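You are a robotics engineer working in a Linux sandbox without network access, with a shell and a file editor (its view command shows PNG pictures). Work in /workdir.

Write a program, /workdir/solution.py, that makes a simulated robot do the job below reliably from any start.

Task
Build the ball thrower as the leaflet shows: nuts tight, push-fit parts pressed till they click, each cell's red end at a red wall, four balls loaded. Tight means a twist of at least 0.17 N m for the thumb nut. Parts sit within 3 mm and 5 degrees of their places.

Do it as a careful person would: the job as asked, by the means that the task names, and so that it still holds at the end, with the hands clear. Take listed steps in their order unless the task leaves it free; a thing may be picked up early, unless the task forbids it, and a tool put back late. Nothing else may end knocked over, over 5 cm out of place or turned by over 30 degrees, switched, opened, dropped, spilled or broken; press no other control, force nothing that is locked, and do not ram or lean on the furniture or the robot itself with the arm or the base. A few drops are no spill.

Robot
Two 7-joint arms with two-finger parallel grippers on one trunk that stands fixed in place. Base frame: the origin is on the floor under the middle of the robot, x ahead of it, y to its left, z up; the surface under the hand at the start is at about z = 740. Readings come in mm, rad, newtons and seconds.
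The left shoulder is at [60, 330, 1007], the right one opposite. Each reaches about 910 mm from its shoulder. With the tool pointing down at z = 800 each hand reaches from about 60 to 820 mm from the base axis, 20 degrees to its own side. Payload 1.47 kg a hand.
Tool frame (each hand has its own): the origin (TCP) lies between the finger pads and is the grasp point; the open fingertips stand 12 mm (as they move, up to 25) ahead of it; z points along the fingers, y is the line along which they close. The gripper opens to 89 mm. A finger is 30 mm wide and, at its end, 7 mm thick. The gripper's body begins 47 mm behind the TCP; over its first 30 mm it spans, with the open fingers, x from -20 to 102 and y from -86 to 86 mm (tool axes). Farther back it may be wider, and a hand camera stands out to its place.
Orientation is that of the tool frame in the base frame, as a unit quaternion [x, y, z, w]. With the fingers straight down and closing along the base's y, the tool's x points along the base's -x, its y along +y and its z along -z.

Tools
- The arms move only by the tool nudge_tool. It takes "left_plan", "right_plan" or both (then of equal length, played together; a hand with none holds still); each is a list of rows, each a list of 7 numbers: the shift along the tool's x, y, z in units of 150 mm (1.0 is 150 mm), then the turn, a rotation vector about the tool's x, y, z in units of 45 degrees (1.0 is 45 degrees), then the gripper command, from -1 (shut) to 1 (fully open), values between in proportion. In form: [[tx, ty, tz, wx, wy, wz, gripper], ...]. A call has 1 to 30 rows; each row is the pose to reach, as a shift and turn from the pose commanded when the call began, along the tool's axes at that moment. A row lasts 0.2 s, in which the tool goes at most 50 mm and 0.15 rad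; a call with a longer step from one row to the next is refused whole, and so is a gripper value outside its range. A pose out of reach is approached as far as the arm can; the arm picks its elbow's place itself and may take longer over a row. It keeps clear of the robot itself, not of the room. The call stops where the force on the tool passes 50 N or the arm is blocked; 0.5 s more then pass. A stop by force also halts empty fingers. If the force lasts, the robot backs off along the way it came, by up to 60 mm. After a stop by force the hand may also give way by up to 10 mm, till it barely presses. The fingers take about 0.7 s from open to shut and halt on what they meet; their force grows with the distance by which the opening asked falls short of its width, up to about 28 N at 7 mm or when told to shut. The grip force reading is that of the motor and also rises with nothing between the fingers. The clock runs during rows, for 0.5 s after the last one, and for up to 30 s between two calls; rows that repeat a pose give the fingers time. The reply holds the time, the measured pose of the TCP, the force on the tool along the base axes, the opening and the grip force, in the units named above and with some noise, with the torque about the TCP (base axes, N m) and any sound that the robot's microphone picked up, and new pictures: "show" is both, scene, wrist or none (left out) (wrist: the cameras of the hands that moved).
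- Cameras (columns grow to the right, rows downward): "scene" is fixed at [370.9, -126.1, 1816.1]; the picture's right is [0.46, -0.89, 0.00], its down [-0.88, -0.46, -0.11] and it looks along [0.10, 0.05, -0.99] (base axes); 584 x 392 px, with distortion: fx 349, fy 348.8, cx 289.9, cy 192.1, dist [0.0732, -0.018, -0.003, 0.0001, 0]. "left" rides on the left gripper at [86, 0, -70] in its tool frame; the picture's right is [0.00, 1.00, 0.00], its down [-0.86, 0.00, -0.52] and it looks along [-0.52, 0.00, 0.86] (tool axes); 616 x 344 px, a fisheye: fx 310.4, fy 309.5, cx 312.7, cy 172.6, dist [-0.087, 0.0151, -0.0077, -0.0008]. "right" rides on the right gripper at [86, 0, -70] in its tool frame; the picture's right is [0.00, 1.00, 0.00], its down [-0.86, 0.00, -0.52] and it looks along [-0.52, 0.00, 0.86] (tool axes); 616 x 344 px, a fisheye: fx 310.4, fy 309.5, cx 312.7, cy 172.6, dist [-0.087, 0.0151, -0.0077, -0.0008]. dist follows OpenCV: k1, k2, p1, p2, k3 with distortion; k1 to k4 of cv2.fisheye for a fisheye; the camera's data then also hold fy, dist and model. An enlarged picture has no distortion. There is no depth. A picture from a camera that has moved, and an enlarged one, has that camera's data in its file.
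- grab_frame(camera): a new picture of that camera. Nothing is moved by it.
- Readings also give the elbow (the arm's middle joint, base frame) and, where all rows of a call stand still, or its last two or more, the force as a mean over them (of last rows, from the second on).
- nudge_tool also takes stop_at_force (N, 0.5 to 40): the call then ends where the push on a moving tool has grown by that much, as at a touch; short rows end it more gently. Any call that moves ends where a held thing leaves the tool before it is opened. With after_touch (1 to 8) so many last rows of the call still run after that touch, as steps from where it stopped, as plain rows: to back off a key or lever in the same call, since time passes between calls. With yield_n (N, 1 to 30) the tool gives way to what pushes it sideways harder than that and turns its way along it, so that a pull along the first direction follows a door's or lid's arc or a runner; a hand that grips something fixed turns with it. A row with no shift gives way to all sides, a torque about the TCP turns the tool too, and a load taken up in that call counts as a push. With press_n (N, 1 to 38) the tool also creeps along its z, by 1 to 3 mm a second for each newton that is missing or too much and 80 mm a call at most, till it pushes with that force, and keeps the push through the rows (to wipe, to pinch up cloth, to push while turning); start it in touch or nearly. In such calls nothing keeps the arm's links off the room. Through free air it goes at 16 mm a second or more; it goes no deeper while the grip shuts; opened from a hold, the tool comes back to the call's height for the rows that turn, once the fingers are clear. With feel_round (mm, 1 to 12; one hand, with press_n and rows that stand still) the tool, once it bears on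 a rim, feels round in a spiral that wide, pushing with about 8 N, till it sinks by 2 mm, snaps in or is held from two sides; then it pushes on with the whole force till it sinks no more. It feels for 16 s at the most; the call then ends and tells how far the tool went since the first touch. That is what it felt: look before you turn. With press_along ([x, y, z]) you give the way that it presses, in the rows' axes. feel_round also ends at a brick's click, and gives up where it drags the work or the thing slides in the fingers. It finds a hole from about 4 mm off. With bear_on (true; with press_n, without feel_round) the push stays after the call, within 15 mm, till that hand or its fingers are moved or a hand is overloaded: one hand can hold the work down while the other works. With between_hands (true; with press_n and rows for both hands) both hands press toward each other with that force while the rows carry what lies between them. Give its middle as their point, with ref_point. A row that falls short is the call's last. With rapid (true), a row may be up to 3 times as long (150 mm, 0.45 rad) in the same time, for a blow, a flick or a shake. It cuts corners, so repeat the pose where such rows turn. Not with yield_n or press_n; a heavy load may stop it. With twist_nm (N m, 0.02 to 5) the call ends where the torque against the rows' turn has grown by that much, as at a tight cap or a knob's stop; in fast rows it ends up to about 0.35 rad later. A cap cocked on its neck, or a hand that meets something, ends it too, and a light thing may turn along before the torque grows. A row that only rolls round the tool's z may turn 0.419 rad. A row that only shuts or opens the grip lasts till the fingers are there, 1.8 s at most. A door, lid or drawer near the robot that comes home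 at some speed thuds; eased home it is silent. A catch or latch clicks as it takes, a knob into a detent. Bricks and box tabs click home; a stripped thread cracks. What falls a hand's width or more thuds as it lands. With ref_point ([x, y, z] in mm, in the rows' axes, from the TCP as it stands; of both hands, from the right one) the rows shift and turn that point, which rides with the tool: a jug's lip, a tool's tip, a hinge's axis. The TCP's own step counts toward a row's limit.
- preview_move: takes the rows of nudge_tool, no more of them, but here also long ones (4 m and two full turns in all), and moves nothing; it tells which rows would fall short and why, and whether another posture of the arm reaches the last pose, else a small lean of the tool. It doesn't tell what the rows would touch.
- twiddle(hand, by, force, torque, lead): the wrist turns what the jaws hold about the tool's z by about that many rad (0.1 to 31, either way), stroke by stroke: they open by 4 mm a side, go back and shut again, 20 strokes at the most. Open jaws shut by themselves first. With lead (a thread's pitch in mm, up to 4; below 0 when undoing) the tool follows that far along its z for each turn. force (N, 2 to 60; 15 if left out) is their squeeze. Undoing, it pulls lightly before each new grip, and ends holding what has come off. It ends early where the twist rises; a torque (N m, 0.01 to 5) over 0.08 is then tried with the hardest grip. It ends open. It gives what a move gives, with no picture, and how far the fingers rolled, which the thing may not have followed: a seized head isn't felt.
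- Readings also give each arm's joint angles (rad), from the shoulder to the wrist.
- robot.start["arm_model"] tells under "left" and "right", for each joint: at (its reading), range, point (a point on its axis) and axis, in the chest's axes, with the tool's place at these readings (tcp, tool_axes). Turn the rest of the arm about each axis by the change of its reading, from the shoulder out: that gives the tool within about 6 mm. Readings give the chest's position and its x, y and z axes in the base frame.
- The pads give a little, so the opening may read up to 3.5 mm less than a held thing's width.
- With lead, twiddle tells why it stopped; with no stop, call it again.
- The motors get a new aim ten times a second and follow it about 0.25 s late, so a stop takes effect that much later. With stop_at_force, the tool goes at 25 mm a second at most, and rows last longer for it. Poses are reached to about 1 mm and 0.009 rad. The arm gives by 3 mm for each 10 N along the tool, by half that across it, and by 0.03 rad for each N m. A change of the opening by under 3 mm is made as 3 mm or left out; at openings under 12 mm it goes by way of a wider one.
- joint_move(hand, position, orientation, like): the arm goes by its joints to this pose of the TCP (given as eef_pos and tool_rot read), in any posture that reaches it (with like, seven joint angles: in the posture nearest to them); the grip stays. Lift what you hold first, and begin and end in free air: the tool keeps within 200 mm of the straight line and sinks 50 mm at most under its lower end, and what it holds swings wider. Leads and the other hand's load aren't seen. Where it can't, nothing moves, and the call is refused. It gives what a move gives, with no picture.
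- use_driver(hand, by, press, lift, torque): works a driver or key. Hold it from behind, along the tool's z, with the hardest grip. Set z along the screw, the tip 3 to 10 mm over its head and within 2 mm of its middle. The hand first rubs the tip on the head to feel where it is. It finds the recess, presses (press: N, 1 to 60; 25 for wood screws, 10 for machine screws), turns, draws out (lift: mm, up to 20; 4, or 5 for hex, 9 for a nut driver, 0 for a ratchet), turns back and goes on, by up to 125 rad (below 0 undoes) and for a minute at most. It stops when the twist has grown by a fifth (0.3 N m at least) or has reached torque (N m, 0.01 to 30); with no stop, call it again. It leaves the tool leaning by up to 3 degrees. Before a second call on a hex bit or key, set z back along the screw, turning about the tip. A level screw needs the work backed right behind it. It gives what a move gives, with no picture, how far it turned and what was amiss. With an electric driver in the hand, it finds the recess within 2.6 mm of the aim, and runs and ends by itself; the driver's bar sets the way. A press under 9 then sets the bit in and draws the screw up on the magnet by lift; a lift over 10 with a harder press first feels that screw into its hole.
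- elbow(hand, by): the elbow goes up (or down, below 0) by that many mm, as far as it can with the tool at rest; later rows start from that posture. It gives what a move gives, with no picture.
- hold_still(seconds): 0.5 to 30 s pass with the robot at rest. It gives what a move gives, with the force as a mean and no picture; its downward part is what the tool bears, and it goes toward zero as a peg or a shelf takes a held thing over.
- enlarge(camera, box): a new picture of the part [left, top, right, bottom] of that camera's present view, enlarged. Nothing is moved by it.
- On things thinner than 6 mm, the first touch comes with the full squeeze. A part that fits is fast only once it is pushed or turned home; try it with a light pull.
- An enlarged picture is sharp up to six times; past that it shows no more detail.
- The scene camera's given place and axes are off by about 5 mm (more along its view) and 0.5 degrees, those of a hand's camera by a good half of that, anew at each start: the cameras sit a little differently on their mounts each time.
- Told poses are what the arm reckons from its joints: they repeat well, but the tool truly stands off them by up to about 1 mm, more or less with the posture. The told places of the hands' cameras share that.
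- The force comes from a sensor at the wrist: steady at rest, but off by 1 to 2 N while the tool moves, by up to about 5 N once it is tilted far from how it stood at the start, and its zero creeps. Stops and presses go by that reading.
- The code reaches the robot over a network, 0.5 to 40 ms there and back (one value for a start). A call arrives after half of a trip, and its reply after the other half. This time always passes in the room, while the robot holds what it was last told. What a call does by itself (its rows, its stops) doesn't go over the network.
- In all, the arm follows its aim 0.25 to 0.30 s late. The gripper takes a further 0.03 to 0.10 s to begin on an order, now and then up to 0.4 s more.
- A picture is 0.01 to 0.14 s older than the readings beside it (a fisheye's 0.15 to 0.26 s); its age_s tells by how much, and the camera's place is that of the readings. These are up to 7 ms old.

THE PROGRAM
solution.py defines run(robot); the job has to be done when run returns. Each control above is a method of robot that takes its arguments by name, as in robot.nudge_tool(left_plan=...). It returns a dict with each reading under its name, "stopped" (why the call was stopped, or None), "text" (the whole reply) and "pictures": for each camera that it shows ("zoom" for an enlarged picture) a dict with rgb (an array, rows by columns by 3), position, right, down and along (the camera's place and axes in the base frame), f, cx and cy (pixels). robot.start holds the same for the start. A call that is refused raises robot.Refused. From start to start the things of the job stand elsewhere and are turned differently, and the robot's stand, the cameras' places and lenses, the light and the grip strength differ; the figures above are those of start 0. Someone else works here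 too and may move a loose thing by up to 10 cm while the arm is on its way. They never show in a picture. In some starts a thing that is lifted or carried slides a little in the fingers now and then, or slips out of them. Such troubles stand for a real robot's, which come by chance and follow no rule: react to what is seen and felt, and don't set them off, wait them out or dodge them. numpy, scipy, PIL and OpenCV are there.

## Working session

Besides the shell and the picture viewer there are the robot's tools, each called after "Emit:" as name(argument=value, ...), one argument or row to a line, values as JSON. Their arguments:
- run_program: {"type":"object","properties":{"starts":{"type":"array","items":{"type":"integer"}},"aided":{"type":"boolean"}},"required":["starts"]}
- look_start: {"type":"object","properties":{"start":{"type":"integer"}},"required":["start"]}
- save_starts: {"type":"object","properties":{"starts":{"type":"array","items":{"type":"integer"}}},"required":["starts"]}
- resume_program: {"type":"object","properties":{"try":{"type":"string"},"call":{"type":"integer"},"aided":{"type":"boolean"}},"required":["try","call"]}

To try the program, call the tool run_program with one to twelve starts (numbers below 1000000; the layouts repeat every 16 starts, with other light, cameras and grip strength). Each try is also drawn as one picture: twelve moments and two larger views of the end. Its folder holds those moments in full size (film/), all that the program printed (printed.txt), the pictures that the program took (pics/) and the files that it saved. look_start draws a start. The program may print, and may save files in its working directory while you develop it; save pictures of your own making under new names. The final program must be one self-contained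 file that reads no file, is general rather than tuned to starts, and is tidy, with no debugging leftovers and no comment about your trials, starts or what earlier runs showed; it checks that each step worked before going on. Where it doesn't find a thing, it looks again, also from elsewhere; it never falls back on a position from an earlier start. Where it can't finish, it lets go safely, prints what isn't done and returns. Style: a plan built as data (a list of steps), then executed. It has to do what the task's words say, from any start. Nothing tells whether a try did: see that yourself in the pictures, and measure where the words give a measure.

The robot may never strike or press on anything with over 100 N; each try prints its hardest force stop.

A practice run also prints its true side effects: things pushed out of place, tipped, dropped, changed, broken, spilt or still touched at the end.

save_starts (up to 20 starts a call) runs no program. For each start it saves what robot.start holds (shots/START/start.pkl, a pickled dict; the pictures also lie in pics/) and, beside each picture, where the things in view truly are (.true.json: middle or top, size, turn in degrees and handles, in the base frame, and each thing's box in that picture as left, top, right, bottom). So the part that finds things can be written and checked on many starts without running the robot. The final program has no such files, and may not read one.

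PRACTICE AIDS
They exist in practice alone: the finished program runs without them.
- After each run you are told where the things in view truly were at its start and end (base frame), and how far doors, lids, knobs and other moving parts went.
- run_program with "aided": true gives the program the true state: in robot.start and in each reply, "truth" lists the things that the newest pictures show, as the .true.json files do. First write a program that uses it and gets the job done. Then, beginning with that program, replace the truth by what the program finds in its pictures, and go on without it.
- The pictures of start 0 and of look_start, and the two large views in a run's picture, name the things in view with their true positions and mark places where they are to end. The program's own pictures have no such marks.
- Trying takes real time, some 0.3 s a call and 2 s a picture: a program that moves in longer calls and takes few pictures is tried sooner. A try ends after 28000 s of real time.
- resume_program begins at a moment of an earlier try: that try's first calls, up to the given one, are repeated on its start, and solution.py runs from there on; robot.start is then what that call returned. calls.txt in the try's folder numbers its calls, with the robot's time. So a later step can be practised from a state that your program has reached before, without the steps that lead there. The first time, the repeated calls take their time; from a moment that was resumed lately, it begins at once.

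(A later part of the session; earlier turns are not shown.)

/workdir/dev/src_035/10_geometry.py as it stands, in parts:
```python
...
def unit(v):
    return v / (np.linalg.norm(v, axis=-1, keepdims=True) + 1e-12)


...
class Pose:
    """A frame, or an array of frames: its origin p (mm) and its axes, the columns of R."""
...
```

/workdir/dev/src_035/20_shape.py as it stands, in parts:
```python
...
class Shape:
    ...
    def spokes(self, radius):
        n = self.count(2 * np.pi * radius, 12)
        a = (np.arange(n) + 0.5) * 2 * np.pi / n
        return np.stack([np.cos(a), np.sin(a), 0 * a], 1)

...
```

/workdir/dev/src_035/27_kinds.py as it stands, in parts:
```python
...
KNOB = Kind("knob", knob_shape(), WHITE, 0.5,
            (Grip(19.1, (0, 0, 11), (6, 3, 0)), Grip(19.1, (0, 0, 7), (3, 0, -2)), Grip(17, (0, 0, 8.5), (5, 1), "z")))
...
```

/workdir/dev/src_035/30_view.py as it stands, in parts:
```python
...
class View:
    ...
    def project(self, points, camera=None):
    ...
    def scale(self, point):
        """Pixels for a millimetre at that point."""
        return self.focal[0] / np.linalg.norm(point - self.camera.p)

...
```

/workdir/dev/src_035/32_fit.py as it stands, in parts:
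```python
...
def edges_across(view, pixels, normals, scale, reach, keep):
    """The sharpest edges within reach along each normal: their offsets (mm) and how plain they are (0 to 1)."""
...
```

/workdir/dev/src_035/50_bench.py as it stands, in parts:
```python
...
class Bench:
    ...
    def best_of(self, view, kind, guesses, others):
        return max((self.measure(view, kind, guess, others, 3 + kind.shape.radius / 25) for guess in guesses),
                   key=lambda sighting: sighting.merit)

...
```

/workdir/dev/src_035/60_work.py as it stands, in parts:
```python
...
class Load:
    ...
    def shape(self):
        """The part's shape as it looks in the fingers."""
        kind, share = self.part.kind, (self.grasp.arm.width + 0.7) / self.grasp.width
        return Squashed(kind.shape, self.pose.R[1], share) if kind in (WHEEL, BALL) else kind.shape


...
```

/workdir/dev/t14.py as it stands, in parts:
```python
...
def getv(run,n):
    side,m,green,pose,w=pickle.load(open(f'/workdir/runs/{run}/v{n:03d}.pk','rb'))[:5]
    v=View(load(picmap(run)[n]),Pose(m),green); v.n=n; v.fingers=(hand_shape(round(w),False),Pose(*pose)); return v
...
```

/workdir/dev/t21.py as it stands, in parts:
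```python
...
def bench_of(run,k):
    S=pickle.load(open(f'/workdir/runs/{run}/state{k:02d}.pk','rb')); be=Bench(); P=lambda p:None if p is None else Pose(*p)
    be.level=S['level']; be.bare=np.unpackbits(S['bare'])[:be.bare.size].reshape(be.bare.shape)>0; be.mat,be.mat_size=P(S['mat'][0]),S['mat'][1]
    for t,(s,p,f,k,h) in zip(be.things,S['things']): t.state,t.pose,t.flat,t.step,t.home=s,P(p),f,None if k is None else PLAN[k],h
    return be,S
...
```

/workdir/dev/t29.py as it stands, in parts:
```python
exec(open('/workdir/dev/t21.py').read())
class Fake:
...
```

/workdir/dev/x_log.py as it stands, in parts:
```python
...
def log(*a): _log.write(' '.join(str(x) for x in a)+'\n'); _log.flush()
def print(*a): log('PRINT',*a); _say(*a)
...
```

```bash
cd /workdir; export OMP_NUM_THREADS=1; cat dev/core.py; cat > dev/t36.py <<'E'
exec(open('/workdir/dev/t21.py').read())
ims=[]
for f in sorted(glob.glob('/workdir/runs/0[23]*/log.txt')):
    run=f.split('/')[-2]; k=0
    if not os.path.exists(f'/workdir/runs/{run}/state12.pk'): continue
    try: be,S=bench_of(run,12)
    except Exception as e: continue
    for l in open(f):
        m=re.match(r' +#(\d+) (located|identify) knob (?:at )?\[([^\]]*)\](?: up \[([^\]]*)\])?',l)
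        if not m: continue
        n=int(m[1])
        try: v=getv(run,n)
        except Exception: continue
        ray=v.camera.R@np.r_[(v.size/2-v.centre)/v.focal,1]; p=v.camera.p+ray*(be.level+8.5-v.camera.p[2])/ray[2]
        if abs(p[2]-be.level-8.5)>1: continue
        s=be.best_of(v,KNOB,[Pose(p-8.5*Z),Pose(p-8.5*Z)*KNOB.reversal],[v.fingers])
        pose=s.pose
        sight=unit(v.camera.p-pose(KNOB.shape.middle))@pose.R[:,2]
        under=pose if sight<0 else pose*KNOB.reversal
        out=KNOB.shape.spokes(4); px=v.project(under(3.8*out)); nm=unit(v.project(under(3.9*out))-px)
        plain=edges_across(v,px,nm,v.scale(pose.p),1.2,1)[1][:,0]
        print(run,n,m[2],f'up {pose.R[2,2]:.0f} sup {s.support:.2f} sight {sight:.2f} scale {v.scale(pose.p):.1f} plain q25 {np.quantile(plain,.25):.2f} med {np.median(plain):.2f} mean {plain.mean():.2f}',flush=True)
E
timeout 550 python3 dev/t36.py 2>&1 | grep -v differs
```

```text
import glob,os
for _f in sorted(glob.glob('/workdir/src/[0-9]*.py')): exec(compile(open(_f).read(),_f,'exec'))
023_start13 410 located up 1 sup 0.55 sight 0.80 scale 10.9 plain q25 0.00 med 0.02 mean 0.24
025_start1 17 identify up 1 sup 0.19 sight 0.82 scale 2.8 plain q25 0.00 med 0.11 mean 0.35
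025_start1 18 identify up -1 sup 0.27 sight -0.81 scale 2.4 plain q25 0.00 med 0.25 mean 0.41
025_start1 19 identify up -1 sup 0.10 sight -0.81 scale 3.5 plain q25 0.05 med 0.12 mean 0.15
025_start1 26 identify up 1 sup 0.14 sight 0.76 scale 3.0 plain q25 0.58 med 0.97 mean 0.73
025_start1 27 identify up -1 sup 0.22 sight -0.76 scale 3.1 plain q25 0.00 med 0.00 mean 0.22
025_start1 28 identify up -1 sup 0.13 sight -0.75 scale 3.8 plain q25 0.00 med 0.06 mean 0.35
025_start1 38 identify up -1 sup 0.15 sight -0.99 scale 5.2 plain q25 0.00 med 0.00 mean 0.00
025_start1 39 identify up -1 sup 0.14 sight -0.99 scale 5.2 plain q25 0.00 med 0.00 mean 0.00
025_start1 40 identify up -1 sup 0.03 sight -0.95 scale 5.4 plain q25 0.00 med 0.00 mean 0.00
025_start1 43 identify up -1 sup 0.14 sight -0.88 scale 5.8 plain q25 0.00 med 0.00 mean 0.00
025_start1 44 identify up -1 sup 0.00 sight -0.91 scale 5.8 plain q25 0.00 med 0.00 mean 0.00
025_start1 45 identify up -1 sup 0.15 sight -0.94 scale 5.9 plain q25 0.00 med 0.00 mean 0.00
025_start1 50 identify up -1 sup 0.03 sight -0.83 scale 3.2 plain q25 0.00 med 0.00 mean 0.01
025_start1 51 identify up -1 sup 0.03 sight -0.86 scale 3.7 plain q25 0.00 med 0.00 mean 0.01
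025_start1 52 identify up 1 sup 0.05 sight 0.74 scale 2.6 plain q25 0.00 med 0.00 mean 0.02
025_start1 59 identify up -1 sup 0.00 sight -0.92 scale 5.3 plain q25 0.00 med 0.00 mean 0.00
025_start1 60 identify up 1 sup 0.00 sight 0.92 scale 4.9 plain q25 0.00 med 0.00 mean 0.00
025_start1 61 identify up 1 sup 0.02 sight 0.94 scale 5.1 plain q25 0.00 med 0.00 mean 0.00
025_start1 66 identify up 1 sup 0.08 sight 0.83 scale 3.3 plain q25 0.00 med 0.00 mean 0.24
025_start1 67 identify up -1 sup 0.07 sight -0.83 scale 3.4 plain q25 0.00 med 0.00 mean 0.29
025_start1 68 identify up 1 sup 0.10 sight 0.83 scale 3.3 plain q25 0.00 med 0.00 mean 0.25
025_start1 71 identify up -1 sup 0.14 sight -0.89 scale 4.6 plain q25 0.00 med 0.78 mean 0.58
025_start1 72 identify up 1 sup 0.13 sight 0.90 scale 4.4 plain q25 0.00 med 0.20 mean 0.47
025_start1 73 identify up 1 sup 0.10 sight 0.89 scale 4.4 plain q25 0.00 med 0.34 mean 0.41
025_start1 157 identify up -1 sup 0.11 sight -0.72 scale 3.8 plain q25 0.00 med 0.11 mean 0.34
025_start1 163 identify up 1 sup 0.45 sight 0.92 scale 6.6 plain q25 0.00 med 0.00 mean 0.00
025_start1 438 identify up 1 sup 0.51 sight 0.94 scale 7.9 plain q25 0.00 med 0.00 mean 0.00
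025_start1 441 located up 1 sup 0.50 sight 0.81 scale 10.8 plain q25 0.00 med 0.00 mean 0.15
025_start4 15 identify up -1 sup 0.23 sight -0.57 scale 3.7 plain q25 0.60 med 1.00 mean 0.79
025_start4 16 identify up 1 sup 0.15 sight 0.65 scale 3.8 plain q25 0.78 med 1.00 mean 0.91
025_start4 17 identify up 1 sup 0.15 sight 0.70 scale 3.8 plain q25 0.00 med 0.00 mean 0.14
025_start4 29 identify up -1 sup 0.19 sight -0.63 scale 1.3 plain q25 0.00 med 0.00 mean 0.31
025_start4 30 identify up -1 sup 0.18 sight -0.63 scale 1.3 plain q25 0.00 med 0.06 mean 0.27
025_start4 40 identify up -1 sup 0.48 sight -0.92 scale 6.2 plain q25 0.00 med 0.00 mean 0.00
025_start4 379 located up 1 sup 0.48 sight 0.81 scale 10.8 plain q25 0.00 med 0.00 mean 0.06
026_start2 17 identify up 1 sup 0.03 sight 0.77 scale 1.8 plain q25 0.00 med 0.00 mean 0.03
026_start2 492 located up 1 sup 0.55 sight 0.81 scale 10.9 plain q25 0.00 med 0.00 mean 0.02
026_start2 525 identify up -1 sup 0.09 sight -0.96 scale 6.3 plain q25 0.00 med 0.00 mean 0.12
026_start2 554 identify up 1 sup 0.06 sight 0.71 scale 1.7 plain q25 0.03 med 0.11 mean 0.17
026_start2 555 identify up 1 sup 0.06 sight 0.72 scale 1.8 plain q25 0.10 med 0.20 mean 0.22
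026_start2 556 identify up -1 sup 0.08 sight -0.87 scale 4.0 plain q25 0.00 med 0.00 mean 0.04
026_start2 574 identify up -1 sup 0.13 sight -0.65 scale 2.7 plain q25 0.07 med 0.16 mean 0.35
026_start2 575 identify up -1 sup 0.09 sight -0.67 scale 2.8 plain q25 0.03 med 0.16 mean 0.17
026_start2 576 identify up -1 sup 0.12 sight -0.68 scale 3.0 plain q25 0.15 med 0.24 mean 0.26
026_start2 747 identify up -1 sup 0.05 sight -0.80 scale 4.1 plain q25 0.00 med 0.19 mean 0.35
026_start2 748 identify up -1 sup 0.03 sight -0.78 scale 4.9 plain q25 0.00 med 0.07 mean 0.09
026_start2 749 identify up -1 sup 0.16 sight -0.80 scale 4.2 plain q25 0.00 med 0.00 mean 0.04
026_start2 779 identify up 1 sup 0.09 sight 0.90 scale 7.8 plain q25 0.00 med 0.00 mean 0.06
026_start7 32 identify up 1 sup 0.45 sight 0.92 scale 5.8 plain q25 0.00 med 0.00 mean 0.00
026_start7 356 identify up 1 sup 0.47 sight 0.81 scale 6.8 plain q25 0.00 med 0.00 mean 0.00
026_start7 419 identify up 1 sup 0.04 sight 1.00 scale 6.8 plain q25 0.00 med 0.00 mean 0.01
026_start7 422 identify up 1 sup 0.50 sight 0.93 scale 7.8 plain q25 0.00 med 0.00 mean 0.00
026_start7 777 located up 1 sup 0.56 sight 0.79 scale 10.8 plain q25 0.00 med 0.00 mean 0.11
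026_start7 786 identify up 1 sup 0.13 sight 0.92 scale 4.7 plain q25 0.00 med 0.28 mean 0.49
026_start7 791 identify up 1 sup 0.11 sight 0.92 scale 4.7 plain q25 0.00 med 0.96 mean 0.53
026_start7 796 identify up 1 sup 0.12 sight 0.92 scale 4.7 plain q25 0.00 med 0.93 mean 0.52
026_start7 801 identify up -1 sup 0.15 sight -0.92 scale 5.1 plain q25 0.00 med 0.24 mean 0.50
026_start7 806 identify up -1 sup 0.05 sight -0.91 scale 4.9 plain q25 0.00 med 0.03 mean 0.22
026_start7 811 identify up -1 sup 0.15 sight -0.92 scale 5.0 plain q25 0.00 med 0.50 mean 0.52
026_start7 816 identify up 1 sup 0.06 sight 0.91 scale 4.7 plain q25 0.00 med 0.00 mean 0.21
026_start7 821 identify up -1 sup 0.15 sight -0.92 scale 5.0 plain q25 0.00 med 0.98 mean 0.54
026_start7 826 identify up -1 sup 0.16 sight -0.92 scale 5.0 plain q25 0.00 med 0.37 mean 0.49
026_start7 831 identify up -1 sup 0.16 sight -0.91 scale 5.0 plain q25 0.00 med 0.55 mean 0.51
026_start7 836 identify up 1 sup 0.06 sight 0.91 scale 4.7 plain q25 0.00 med 0.02 mean 0.25
026_start7 841 identify up 1 sup 0.19 sight 0.92 scale 4.8 plain q25 0.00 med 0.93 mean 0.56
026_start7 846 identify up -1 sup 0.16 sight -0.92 scale 5.0 plain q25 0.00 med 0.32 mean 0.51
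026_start7 851 identify up -1 sup 0.04 sight -0.82 scale 5.3 plain q25 0.00 med 0.01 mean 0.25
027_start3 34 identify up 1 sup 0.46 sight 0.92 scale 5.8 plain q25 0.00 med 0.00 mean 0.00
027_start3 474 located up 1 sup 0.56 sight 0.81 scale 11.0 plain q25 0.00 med 0.01 mean 0.06
027_start3 483 identify up 1 sup 0.08 sight 0.84 scale 4.9 plain q25 0.00 med 0.00 mean 0.00
027_start3 490 located up 1 sup 0.61 sight 0.46 scale 11.6 plain q25 0.00 med 0.00 mean 0.00
027_start3 510 located up 1 sup 0.47 sight 0.97 scale 11.1 plain q25 0.00 med 0.00 mean 0.00
027_start3 522 located up -1 sup 0.35 sight -0.97 scale 12.3 plain q25 0.54 med 0.72 mean 0.66
027_start3 536 located up -1 sup 0.55 sight -0.82 scale 12.1 plain q25 0.99 med 1.00 mean 0.99
027_start3 580 identify up -1 sup 0.49 sight -0.81 scale 11.7 plain q25 0.94 med 0.97 mean 0.96
027_start3 583 identify up -1 sup 0.57 sight -0.81 scale 7.2 plain q25 1.00 med 1.00 mean 1.00
027_start3 588 located up -1 sup 0.61 sight -0.37 scale 12.8 plain q25 0.85 med 0.89 mean 0.91
027_start3 602 located up -1 sup 0.22 sight -0.50 scale 12.0 plain q25 0.47 med 0.83 mean 0.65
027_start9 15 identify up 1 sup 0.07 sight 0.89 scale 3.4 plain q25 0.16 med 0.30 mean 0.27
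027_start9 16 identify up 1 sup 0.05 sight 0.89 scale 3.4 plain q25 0.06 med 0.15 mean 0.16
027_start9 17 identify up -1 sup 0.07 sight -0.89 scale 3.5 plain q25 0.21 med 0.29 mean 0.33
027_start9 37 identify up 1 sup 0.49 sight 0.92 scale 5.9 plain q25 0.00 med 0.00 mean 0.00
029_start11 14 identify up -1 sup 0.10 sight -0.65 scale 3.4 plain q25 0.00 med 0.06 mean 0.19
029_start11 397 located up 1 sup 0.58 sight 0.81 scale 10.9 plain q25 0.00 med 0.00 mean 0.00
029_start8 32 identify up 1 sup 0.52 sight 0.92 scale 5.8 plain q25 0.00 med 0.00 mean 0.00
029_start8 400 located up 1 sup 0.57 sight 0.80 scale 10.9 plain q25 0.00 med 0.00 mean 0.00
031_start10 19 identify up -1 sup 0.01 sight -0.77 scale 1.8 plain q25 0.00 med 0.00 mean 0.01
031_start10 442 located up 1 sup 0.58 sight 0.80 scale 10.8 plain q25 0.00 med 0.00 mean 0.07
031_start15 19 identify up -1 sup 0.06 sight -0.78 scale 1.9 plain q25 0.07 med 0.12 mean 0.15
031_start15 369 located up 1 sup 0.52 sight 0.81 scale 10.9 plain q25 0.00 med 0.00 mean 0.00
031_start27 16 identify up -1 sup 0.39 sight -0.62 scale 3.5 plain q25 0.02 med 0.08 mean 0.33
031_start27 423 located up 1 sup 0.54 sight 0.82 scale 11.0 plain q25 0.00 med 0.00 mean 0.01
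032_start21 36 identify up 1 sup 0.49 sight 0.92 scale 5.9 plain q25 0.00 med 0.00 mean 0.00
032_start21 371 located up 1 sup 0.57 sight 0.79 scale 10.7 plain q25 0.00 med 0.00 mean 0.08
032_start22 18 identify up -1 sup 0.17 sight -0.64 scale 3.4 plain q25 0.30 med 0.41 mean 0.54
032_start22 409 located up 1 sup 0.58 sight 0.80 scale 10.8 plain q25 0.00 med 0.00 mean 0.23
032_start28 42 identify up 1 sup 0.49 sight 0.92 scale 5.9 plain q25 0.00 med 0.00 mean 0.00
032_start28 410 located up 1 sup 0.57 sight 0.79 scale 10.9 plain q25 0.00 med 0.00 mean 0.20
032_start30 36 identify up 1 sup 0.48 sight 0.91 scale 5.9 plain q25 0.00 med 0.00 mean 0.00
032_start30 377 located up 1 sup 0.56 sight 0.80 scale 10.8 plain q25 0.00 med 0.00 mean 0.02
035_start176 23 identify up -1 sup 0.05 sight -0.66 scale 3.1 plain q25 0.00 med 0.00 mean 0.00
035_start176 389 located up 1 sup 0.59 sight 0.81 scale 10.9 plain q25 0.00 med 0.00 mean 0.07
035_start18 19 identify up 1 sup 0.09 sight 0.77 scale 1.8 plain q25 0.08 med 0.19 mean 0.21
035_start18 368 located up 1 sup 0.58 sight 0.80 scale 10.8 plain q25 0.00 med 0.00 mean 0.03
035_start19 22 identify up -1 sup 0.06 sight -0.66 scale 3.0 plain q25 0.00 med 0.04 mean 0.07
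035_start19 377 identify up -1 sup 0.56 sight -0.86 scale 8.2 plain q25 0.00 med 0.00 mean 0.00
035_start19 381 located up 1 sup 0.45 sight 0.98 scale 11.4 plain q25 0.00 med 0.00 mean 0.00
035_start19 394 located up -1 sup 0.20 sight -0.48 scale 12.2 plain q25 0.71 med 0.75 mean 0.68
035_start19 409 located up -1 sup 0.61 sight -0.80 scale 11.4 plain q25 1.00 med 1.00 mean 0.99
035_start19 449 located up -1 sup 0.64 sight -0.79 scale 11.8 plain q25 1.00 med 1.00 mean 0.99
035_start19 489 located up -1 sup 0.65 sight -0.81 scale 11.8 plain q25 1.00 med 1.00 mean 1.00
035_start23 36 identify up 1 sup 0.41 sight 0.92 scale 5.8 plain q25 0.00 med 0.00 mean 0.00
035_start23 577 located up 1 sup 0.56 sight 0.81 scale 11.1 plain q25 0.00 med 0.00 mean 0.22
035_start25 18 identify up -1 sup 0.01 sight -0.90 scale 3.6 plain q25 0.00 med 0.00 mean 0.00
035_start25 19 identify up 1 sup 0.01 sight 0.90 scale 3.5 plain q25 0.00 med 0.00 mean 0.00
035_start25 20 identify up -1 sup 0.02 sight -0.90 scale 3.6 plain q25 0.00 med 0.00 mean 0.00
035_start25 41 identify up 1 sup 0.48 sight 0.92 scale 5.8 plain q25 0.00 med 0.00 mean 0.00
035_start25 433 located up 1 sup 0.54 sight 0.81 scale 10.9 plain q25 0.00 med 0.00 mean 0.18
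035_start25 441 identify up 1 sup 0.48 sight 0.89 scale 7.8 plain q25 0.00 med 0.00 mean 0.00
035_start25 445 located up 1 sup 0.53 sight 0.81 scale 10.9 plain q25 0.00 med 0.00 mean 0.04
```

```bash
cd /workdir && ls && wc -l src/*.py && cat build.sh && cat src/50_bench.py
```

```text
build.sh
dev
pics
runs
shots
solution.py
src
start0
    10 src/00_head.py
    85 src/10_geometry.py
   208 src/20_shape.py
   136 src/25_parts.py
   141 src/27_kinds.py
   107 src/30_view.py
    77 src/32_fit.py
   176 src/34_find.py
   225 src/40_arm.py
   296 src/50_bench.py
   260 src/55_moves.py
   492 src/60_work.py
  2213 total
#!/bin/bash
cd /workdir; cat src/[0-9]*.py "$@" | python3 -c "import sys; print(sys.stdin.read().rstrip())" > solution.py; python3 -c "import ast;ast.parse(open('solution.py').read())"; wc -l solution.py
# ---------------------------------------------------------------- what is on the bench

@dataclass(eq=False)
class Thing:
    kind: Kind
    state: str = "lost"    # lost, loose, held or fitted
    pose: Pose = None      # where it was last seen
    flat: bool = True      # whether it lies flat on the mat
    step: Step = None      # the step that it is fitted for
    home: bool = False     # whether it has clicked, or is tight
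    missed: list = field(default_factory=list)   # the tool's poses in the grasps that failed on it

    @property
    def solid(self):
        return self.kind.shape, self.pose

    @property
    def middle(self):
        return self.pose(self.kind.shape.middle)

    def corners(self, margin=0.0):
        return self.pose(self.kind.shape.corners(margin))


@dataclass
class Sighting:
    """A part's pose as a picture shows it."""
    kind: Kind
    pose: Pose
    flat: bool
    support: float    # the share of its edges that the picture bears out
    match: float      # the share of its skin that has the right colour
    in_view: float    # the share of its skin that is neither hidden nor outside the picture

    @property
    def merit(self):
        return (self.support + 0.5 * self.match + 0.08 * self.flat) * min(1, 0.3 + self.in_view)

    @property
    def likely(self):
        edges = self.support / self.kind.usual
        return self.in_view > 0.2 and (edges > 0.62 and self.match > 0.55 or edges > 0.9 and self.match > 0.35)

    @property
    def sure(self):
        return self.likely and self.support > 0.82 * self.kind.usual


class Bench:
    """The mat and the kit, as far as they have been seen."""

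    def __init__(self):
        self.base = Thing(BASE)
        self.things = [self.base] + [Thing(step.kind) for step in PLAN]
        self.level = TABLE + 5   # the height of the mat's top
        self.floor = np.stack(np.meshgrid(np.arange(150, 1000, 4.0), np.arange(-800, 800, 4.0)), -1)
        self.bare = np.zeros(self.floor.shape[:2], bool)
        self.mat = self.mat_size = None

    @property
    def grid(self):
        return np.dstack([self.floor, np.full(self.bare.shape, self.level)])

    def those(self, *states, kind=None):
        return [thing for thing in self.things if thing.state in states and kind in (None, thing.kind)]

    def solids(self, *but):
        return [thing.solid for thing in self.those("loose", "fitted") if thing not in but]

    def obstacles(self, part):
        """What the fingers must keep clear of when they take that part."""
        solids, along = self.solids(part), part.pose.R[:, 2]
        if part.kind is CELL and abs(along[2]) < 0.2:
            solids.append((PEGS, Pose((*part.middle[:2], self.level), turn(Z, np.degrees(np.arctan2(along[1], along[0]))))))
        return solids

    def skyline(self, berth=28, loose_berth=28):
        """A function that tells for points how high the highest thing within berth of each one's place is."""
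        def cells(points):
            index = np.clip(((points[..., 1::-1] - self.floor[0, 0, ::-1]) / 4 + 0.5).astype(int), 0, np.subtract(self.bare.shape, 1))
            return index[..., 0], index[..., 1]

        heights = np.full(self.bare.shape, self.level + 8)
        for thing in self.things:
            if thing.pose and thing.state != "held":
                skin, tops = thing.pose(thing.kind.shape.points), np.zeros(self.bare.shape, np.float32)
                np.maximum.at(tops, cells(skin), skin[:, 2])
                width = 2 * ((berth if thing.state == "fitted" else loose_berth) // 4) + 1
                heights = np.maximum(heights, cv2.dilate(tops, np.ones((width, width))))
        return lambda points: heights[cells(points)]

    def missing(self):
        return [kind for kind in KINDS if self.those("lost", kind=kind)]

    # ---- the mat

    def note_mat(self, view):
        """Notes where the bare mat shows, and the oblong that all of it fills: its x runs to the right, its y away."""
        grid = self.grid
        green = view.sample(view.gains, grid, MAT) * (unit(view.camera.p - grid)[..., 2] > 0.4) > 0.5
        self.bare |= cv2.morphologyEx(green.astype(np.uint8), cv2.MORPH_OPEN, np.ones((3, 3))) > 0
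        count, patches, stats, _ = cv2.connectedComponentsWithStats(cv2.dilate(self.bare.astype(np.uint8), np.ones((5, 5))))
        if count > 1:
            cells = self.floor[(patches == 1 + stats[1:, cv2.CC_STAT_AREA].argmax()) & self.bare]
            middle, size, heading = cv2.minAreaRect(cells.astype(np.float32))
            self.mat = Pose((*middle, self.level), turn(Z, wrap(heading + 90 * (size[0] > size[1]), 180) - 90))
            self.mat_size = np.array([max(size), min(size)])

    def off_mat(self, points):
        return (abs(self.mat.inverse()(points)[..., :2]) - self.mat_size / 2).max(-1)

    def into_leaflet(self, points):
        """How far the points reach into the room behind the mat, where the leaflet leans."""
        _, back, up = np.moveaxis(self.mat.inverse()(points), -1, 0)
        return back - self.mat_size[1] / 2 - 25 - 0.25 * up

    def fresh_gains(self, view, solids):
        """The view's gains for what is not known yet, without the table's wood and the leaflet's white."""
        gains = unexplained(view, solids)
        for colour, (sides, back) in ((WOOD, (0, 0)), (WHITE, (200, 22))):
            (left, front), (right, rear) = -self.mat_size / 2 - sides, self.mat_size / 2 + (sides, back)
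            corners = [(left, front, 0), (right, front, 0), (right, rear, 0), (left, rear, 0)]
            rim = np.vstack([np.linspace(a, b, 40) for a, b in zip(corners, corners[1:] + corners[:1])])
            within = cv2.fillPoly(np.zeros(view.size[::-1], np.uint8),
                                  [np.clip(view.project(self.mat(rim)), -3000, 3000).astype(np.int32)], 1)
            gains[colour][within == 0] = -0.5
        return gains

    def free_spots(self, part, R):
        """The roomiest bare places on the mat for the part, turned by R."""
        taken, shape = ~self.bare, part.kind.shape
        for thing in self.those("loose", "fitted"):
            if thing is not part:
                local = thing.pose.inverse()(np.dstack([self.floor, np.full(taken.shape, thing.middle[2])]))
                taken |= ((local > thing.kind.shape.low - 5) & (local < thing.kind.shape.high + 5)).all(-1)
        room = 4 * cv2.distanceTransform((~taken).astype(np.uint8), cv2.DIST_L2, 5)
        spots = []
        while room.max() > np.hypot(*(R @ (shape.points - shape.middle).T)[:2]).max() + 14 and len(spots) < 10:
            spots.append(self.grid.reshape(-1, 3)[room.argmax()])
            room[np.linalg.norm(self.floor - spots[-1][:2], axis=-1) < 50] = 0
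        return spots

    # ---- the base

    def thrower(self, *but):
        return Assembly(BASE.shape, [(thing.kind.shape, self.base.pose.inverse() * thing.pose)
                                     for thing in self.those("fitted") if thing not in but and thing.kind is not BALL])

    def set_level(self, level):
        for thing in self.those("loose", "fitted"):
            thing.pose = thing.pose.raised(level - self.level)
        self.level = level

    def set_base(self, at, heading):
        """Puts the base, and with it all that is fitted, flat on the mat."""
        pose = Pose((*at[:2], self.level), turn(Z, heading))
        for thing in self.those("fitted"):
            thing.pose = pose * self.base.pose.inverse() * thing.pose
        self.base.pose, self.base.state = pose, "loose"

    def over_base(self, point):
        return self.base.pose is not None and (abs(self.base.pose.inverse()(point)[:2]) < BASE.shape.high[:2] + 15).all()

    def measure_base(self, view, focus, others, *but):
        """Measures the base round the focus, a point in its frame; others: solids that are in the way.

        A picture tells distances poorly, so the base is moved along the line of sight onto the mat. Returns that shift.
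        """
        others, thrower = others + self.solids(self.base, *self.those("fitted"), *but), self.thrower(*but)
        near, far = (fit(view, thrower, self.base.pose, (doubt, doubt, 2, 0.2, 0.2, doubt / 3), others, 2 * doubt)
                     for doubt in (2, 7))
        seen, support = far if far[1] > max(near[1] + 0.02, 0.27) else near
        if support < 0.21:
            self.base.state = "lost"
            raise Trouble("the base is not where it was")
        sight = seen(focus) - view.camera.p
        shift = sight * (self.level + focus[2] - seen(focus)[2]) / sight[2]
        self.set_base(seen(focus) + shift - turn(Z, seen.heading) @ focus, seen.heading)
        return shift

    def misfit(self, part, step):
        """How far the part is from that step's place: sideways, upward and in degrees."""
        seat = part.kind.nearest(self.base.pose * step.seat, part.pose)
        off = part.middle - seat(part.kind.shape.middle)
        return float(np.hypot(*off[:2])), float(off[2]), seat.gap(part.pose)[1]

    def seated(self, step):
        """The part that is in that step's seat, or None."""
        for part in self.those("fitted", "loose", kind=step.kind):
            if part.step is step and part.state == "fitted":
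                return part
        for part in self.those("loose", kind=step.kind):
            aside, above, askew = self.misfit(part, step)
            if aside < 3.5 and -5 - step.inside < above < step.inside + 1 and askew < 8:
                part.state, part.step = "fitted", step
                return part
        return None

    # ---- the loose parts

    def borne(self, kind, pose, solids):
        """Whether something would bear a part at that pose: the table, the mat, a low stand on it, or one of the solids."""
        points = pose(kind.shape.points[::5])
        height, room = points[:, 2].min() - self.level, clearance(points, solids)
        return height > (-5 if self.off_mat(points).max() < 0 else -13) and room > -4 and (height < 16 or room < 6)

    def measure(self, view, kind, guess, others, doubt=3.0):
        """Fits a loose part, both as lying flat on the mat and as propped up."""
        tries = [(guess * Pose(slide * X), (doubt, doubt, doubt, 3, 3, 5), False)
                 for slide in ((0, -5, 5, -10, 10) if kind is PLATE else (0,))]
        for pose in [laid_flat(kind, pose, view.camera.p, self.level) for pose, _, _ in tries]:
            if pose:
                tries.append((pose, (doubt, doubt, 0.1 if self.base.pose else 4, 0.1, 0.1, 5), True))
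        sightings, shape = [], self.thrower() if kind is BASE else kind.shape
        for pose, spread, flat in tries:
            pose, support = fit(view, shape, pose, spread, others, doubt + 2)
            support *= 1 if flat or kind is BASE or self.borne(kind, pose, others) else 0.6
            sightings.append(Sighting(kind, pose, flat, support, *agreement(view, shape, pose, others)))
        return max(sightings, key=lambda sighting: sighting.merit)

    def identify(self, view, kind, guess, turns, others):
        """The best reading of an enlarged picture as a part of that kind, somewhere near the guess.

        With more than one turn that it may lie in, it may also be propped up on other things.
        """
        gains, ticks = self.fresh_gains(view, others), np.linspace(-1, 1, 41) * kind.shape.radius
        near = guess(kind.coloured) + np.stack(np.meshgrid(ticks, ticks, [0]), -1).reshape(-1, 3)
        guesses = [guess]
        for spot in colour_spots(view, gains, kind, near, 1):
            guesses += [pose for _, pose in flat_poses(view, gains, kind, spot, turns, self.tops(spot))[:2 + len(turns)]]
            if len(turns) > 1:
                top = self.skyline()(np.linspace(spot, (spot + view.camera.p) / 2)).max() + kind.shape.radius
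                guesses += [pose for _, pose in loose_poses(view, gains, kind, spot, self.level, min(top, self.level + 130))[:6]]
        best = self.best_of(view, kind, guesses, others)
        if not best.sure:
            best = self.best_of(view, kind, [best.pose], others)
        if kind.period == 360 and abs(best.pose.R[2, 2]) > 0.9 and best.match > 0.5 and best.support < 0.95 * kind.usual:
            spins = range(0, 360, 20 if kind is FEEDER else 180)
            best = self.best_of(view, kind, [best.pose * Pose(R=turn(Z, spin)) for spin in spins], others)
        return best

    def best_of(self, view, kind, guesses, others):
        return max((self.measure(view, kind, guess, others, 3 + kind.shape.radius / 25) for guess in guesses),
                   key=lambda sighting: sighting.merit)

    def tops(self, spot):
        """The heights at which something may lie there."""
        if self.base.state == "loose" and self.over_base(spot):
            return [self.level, self.level + DECK]
        return [self.level if self.off_mat(spot) < 10 else TABLE]

    def forget_gone(self, view, fingers):
        """Gives up the loose things that the picture plainly shows are no longer in their places."""
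        for thing in self.those("loose"):
            steep = unit(view.camera.p - thing.middle)[2] > 0.6
            if thing is not self.base and steep and view.scale(thing.middle) * thing.kind.shape.radius > 14:
                match, in_view = agreement(view, *thing.solid, [fingers, *self.solids(thing)])
                if in_view > 0.7 and match < 0.25:
                    thing.state = "lost"

    def discover(self, arm, view, tumbled):
        """Looks for the missing things in the arm's wide picture, and checks each find in an enlarged one."""
        for kind in self.missing():
            turns = rests(kind)[:None if tumbled and kind is not BASE else 1]
            others = [arm.fingers, *self.solids(*(self.those("fitted") if kind is BASE else ()))]
            gains, sightings = self.fresh_gains(view, others), []
            grid = self.grid.reshape(-1, 3) + (0 if tumbled else kind.coloured[2]) * Z
            grid = grid[(unit(view.camera.p - grid)[:, 2] > 0.66) & (self.into_leaflet(grid) < 10)
                        & (self.off_mat(grid) < (300 if tumbled else 40))]
            wanted = len(self.those("lost", kind=kind))
            guesses = [flat_poses(view, gains, kind, spot, turns, self.tops(spot))[0]
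                       for spot in colour_spots(view, gains, kind, grid, wanted + 2)]
            if kind is BASE and self.base.pose and view.within(view.project(self.base.middle), 50):
                guesses = [(1, self.base.pose), *((1, guess) for _, guess in guesses)]
            for share, guess in guesses:
                if share > 0.15 and sum(each.sure for each in sightings) < wanted:
                    found = [(kind.shape, each.pose) for each in sightings if each.sure]
                    if clearance(guess(kind.shape.middle)[None], found) > 3:
                        close = arm.look_at(guess(kind.shape.corners(10)))
                        sightings.append(self.identify(close, kind, guess, turns, others + found))
            for sighting in sorted(sightings, key=lambda each: -each.merit):
                self.adopt(sighting)

    def adopt(self, sighting):
        kind, middle = sighting.kind, sighting.pose(sighting.kind.shape.middle)
        lost = self.those("lost", kind=kind)
        if not (lost and sighting.likely and sighting.in_view > 0.65 and self.into_leaflet(middle) < 20):
            return
        if kind is BASE:
            self.set_level(self.level if self.base.pose else sighting.pose.p[2])
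            self.set_base(sighting.pose.p, sighting.pose.heading)
        elif clearance(middle[None], self.solids()) > 1:
            thing = min(lost, key=lambda thing: np.linalg.norm(thing.middle - middle) if thing.pose else np.inf)
            thing.state, thing.pose, thing.flat = "loose", sighting.pose, sighting.flat
```

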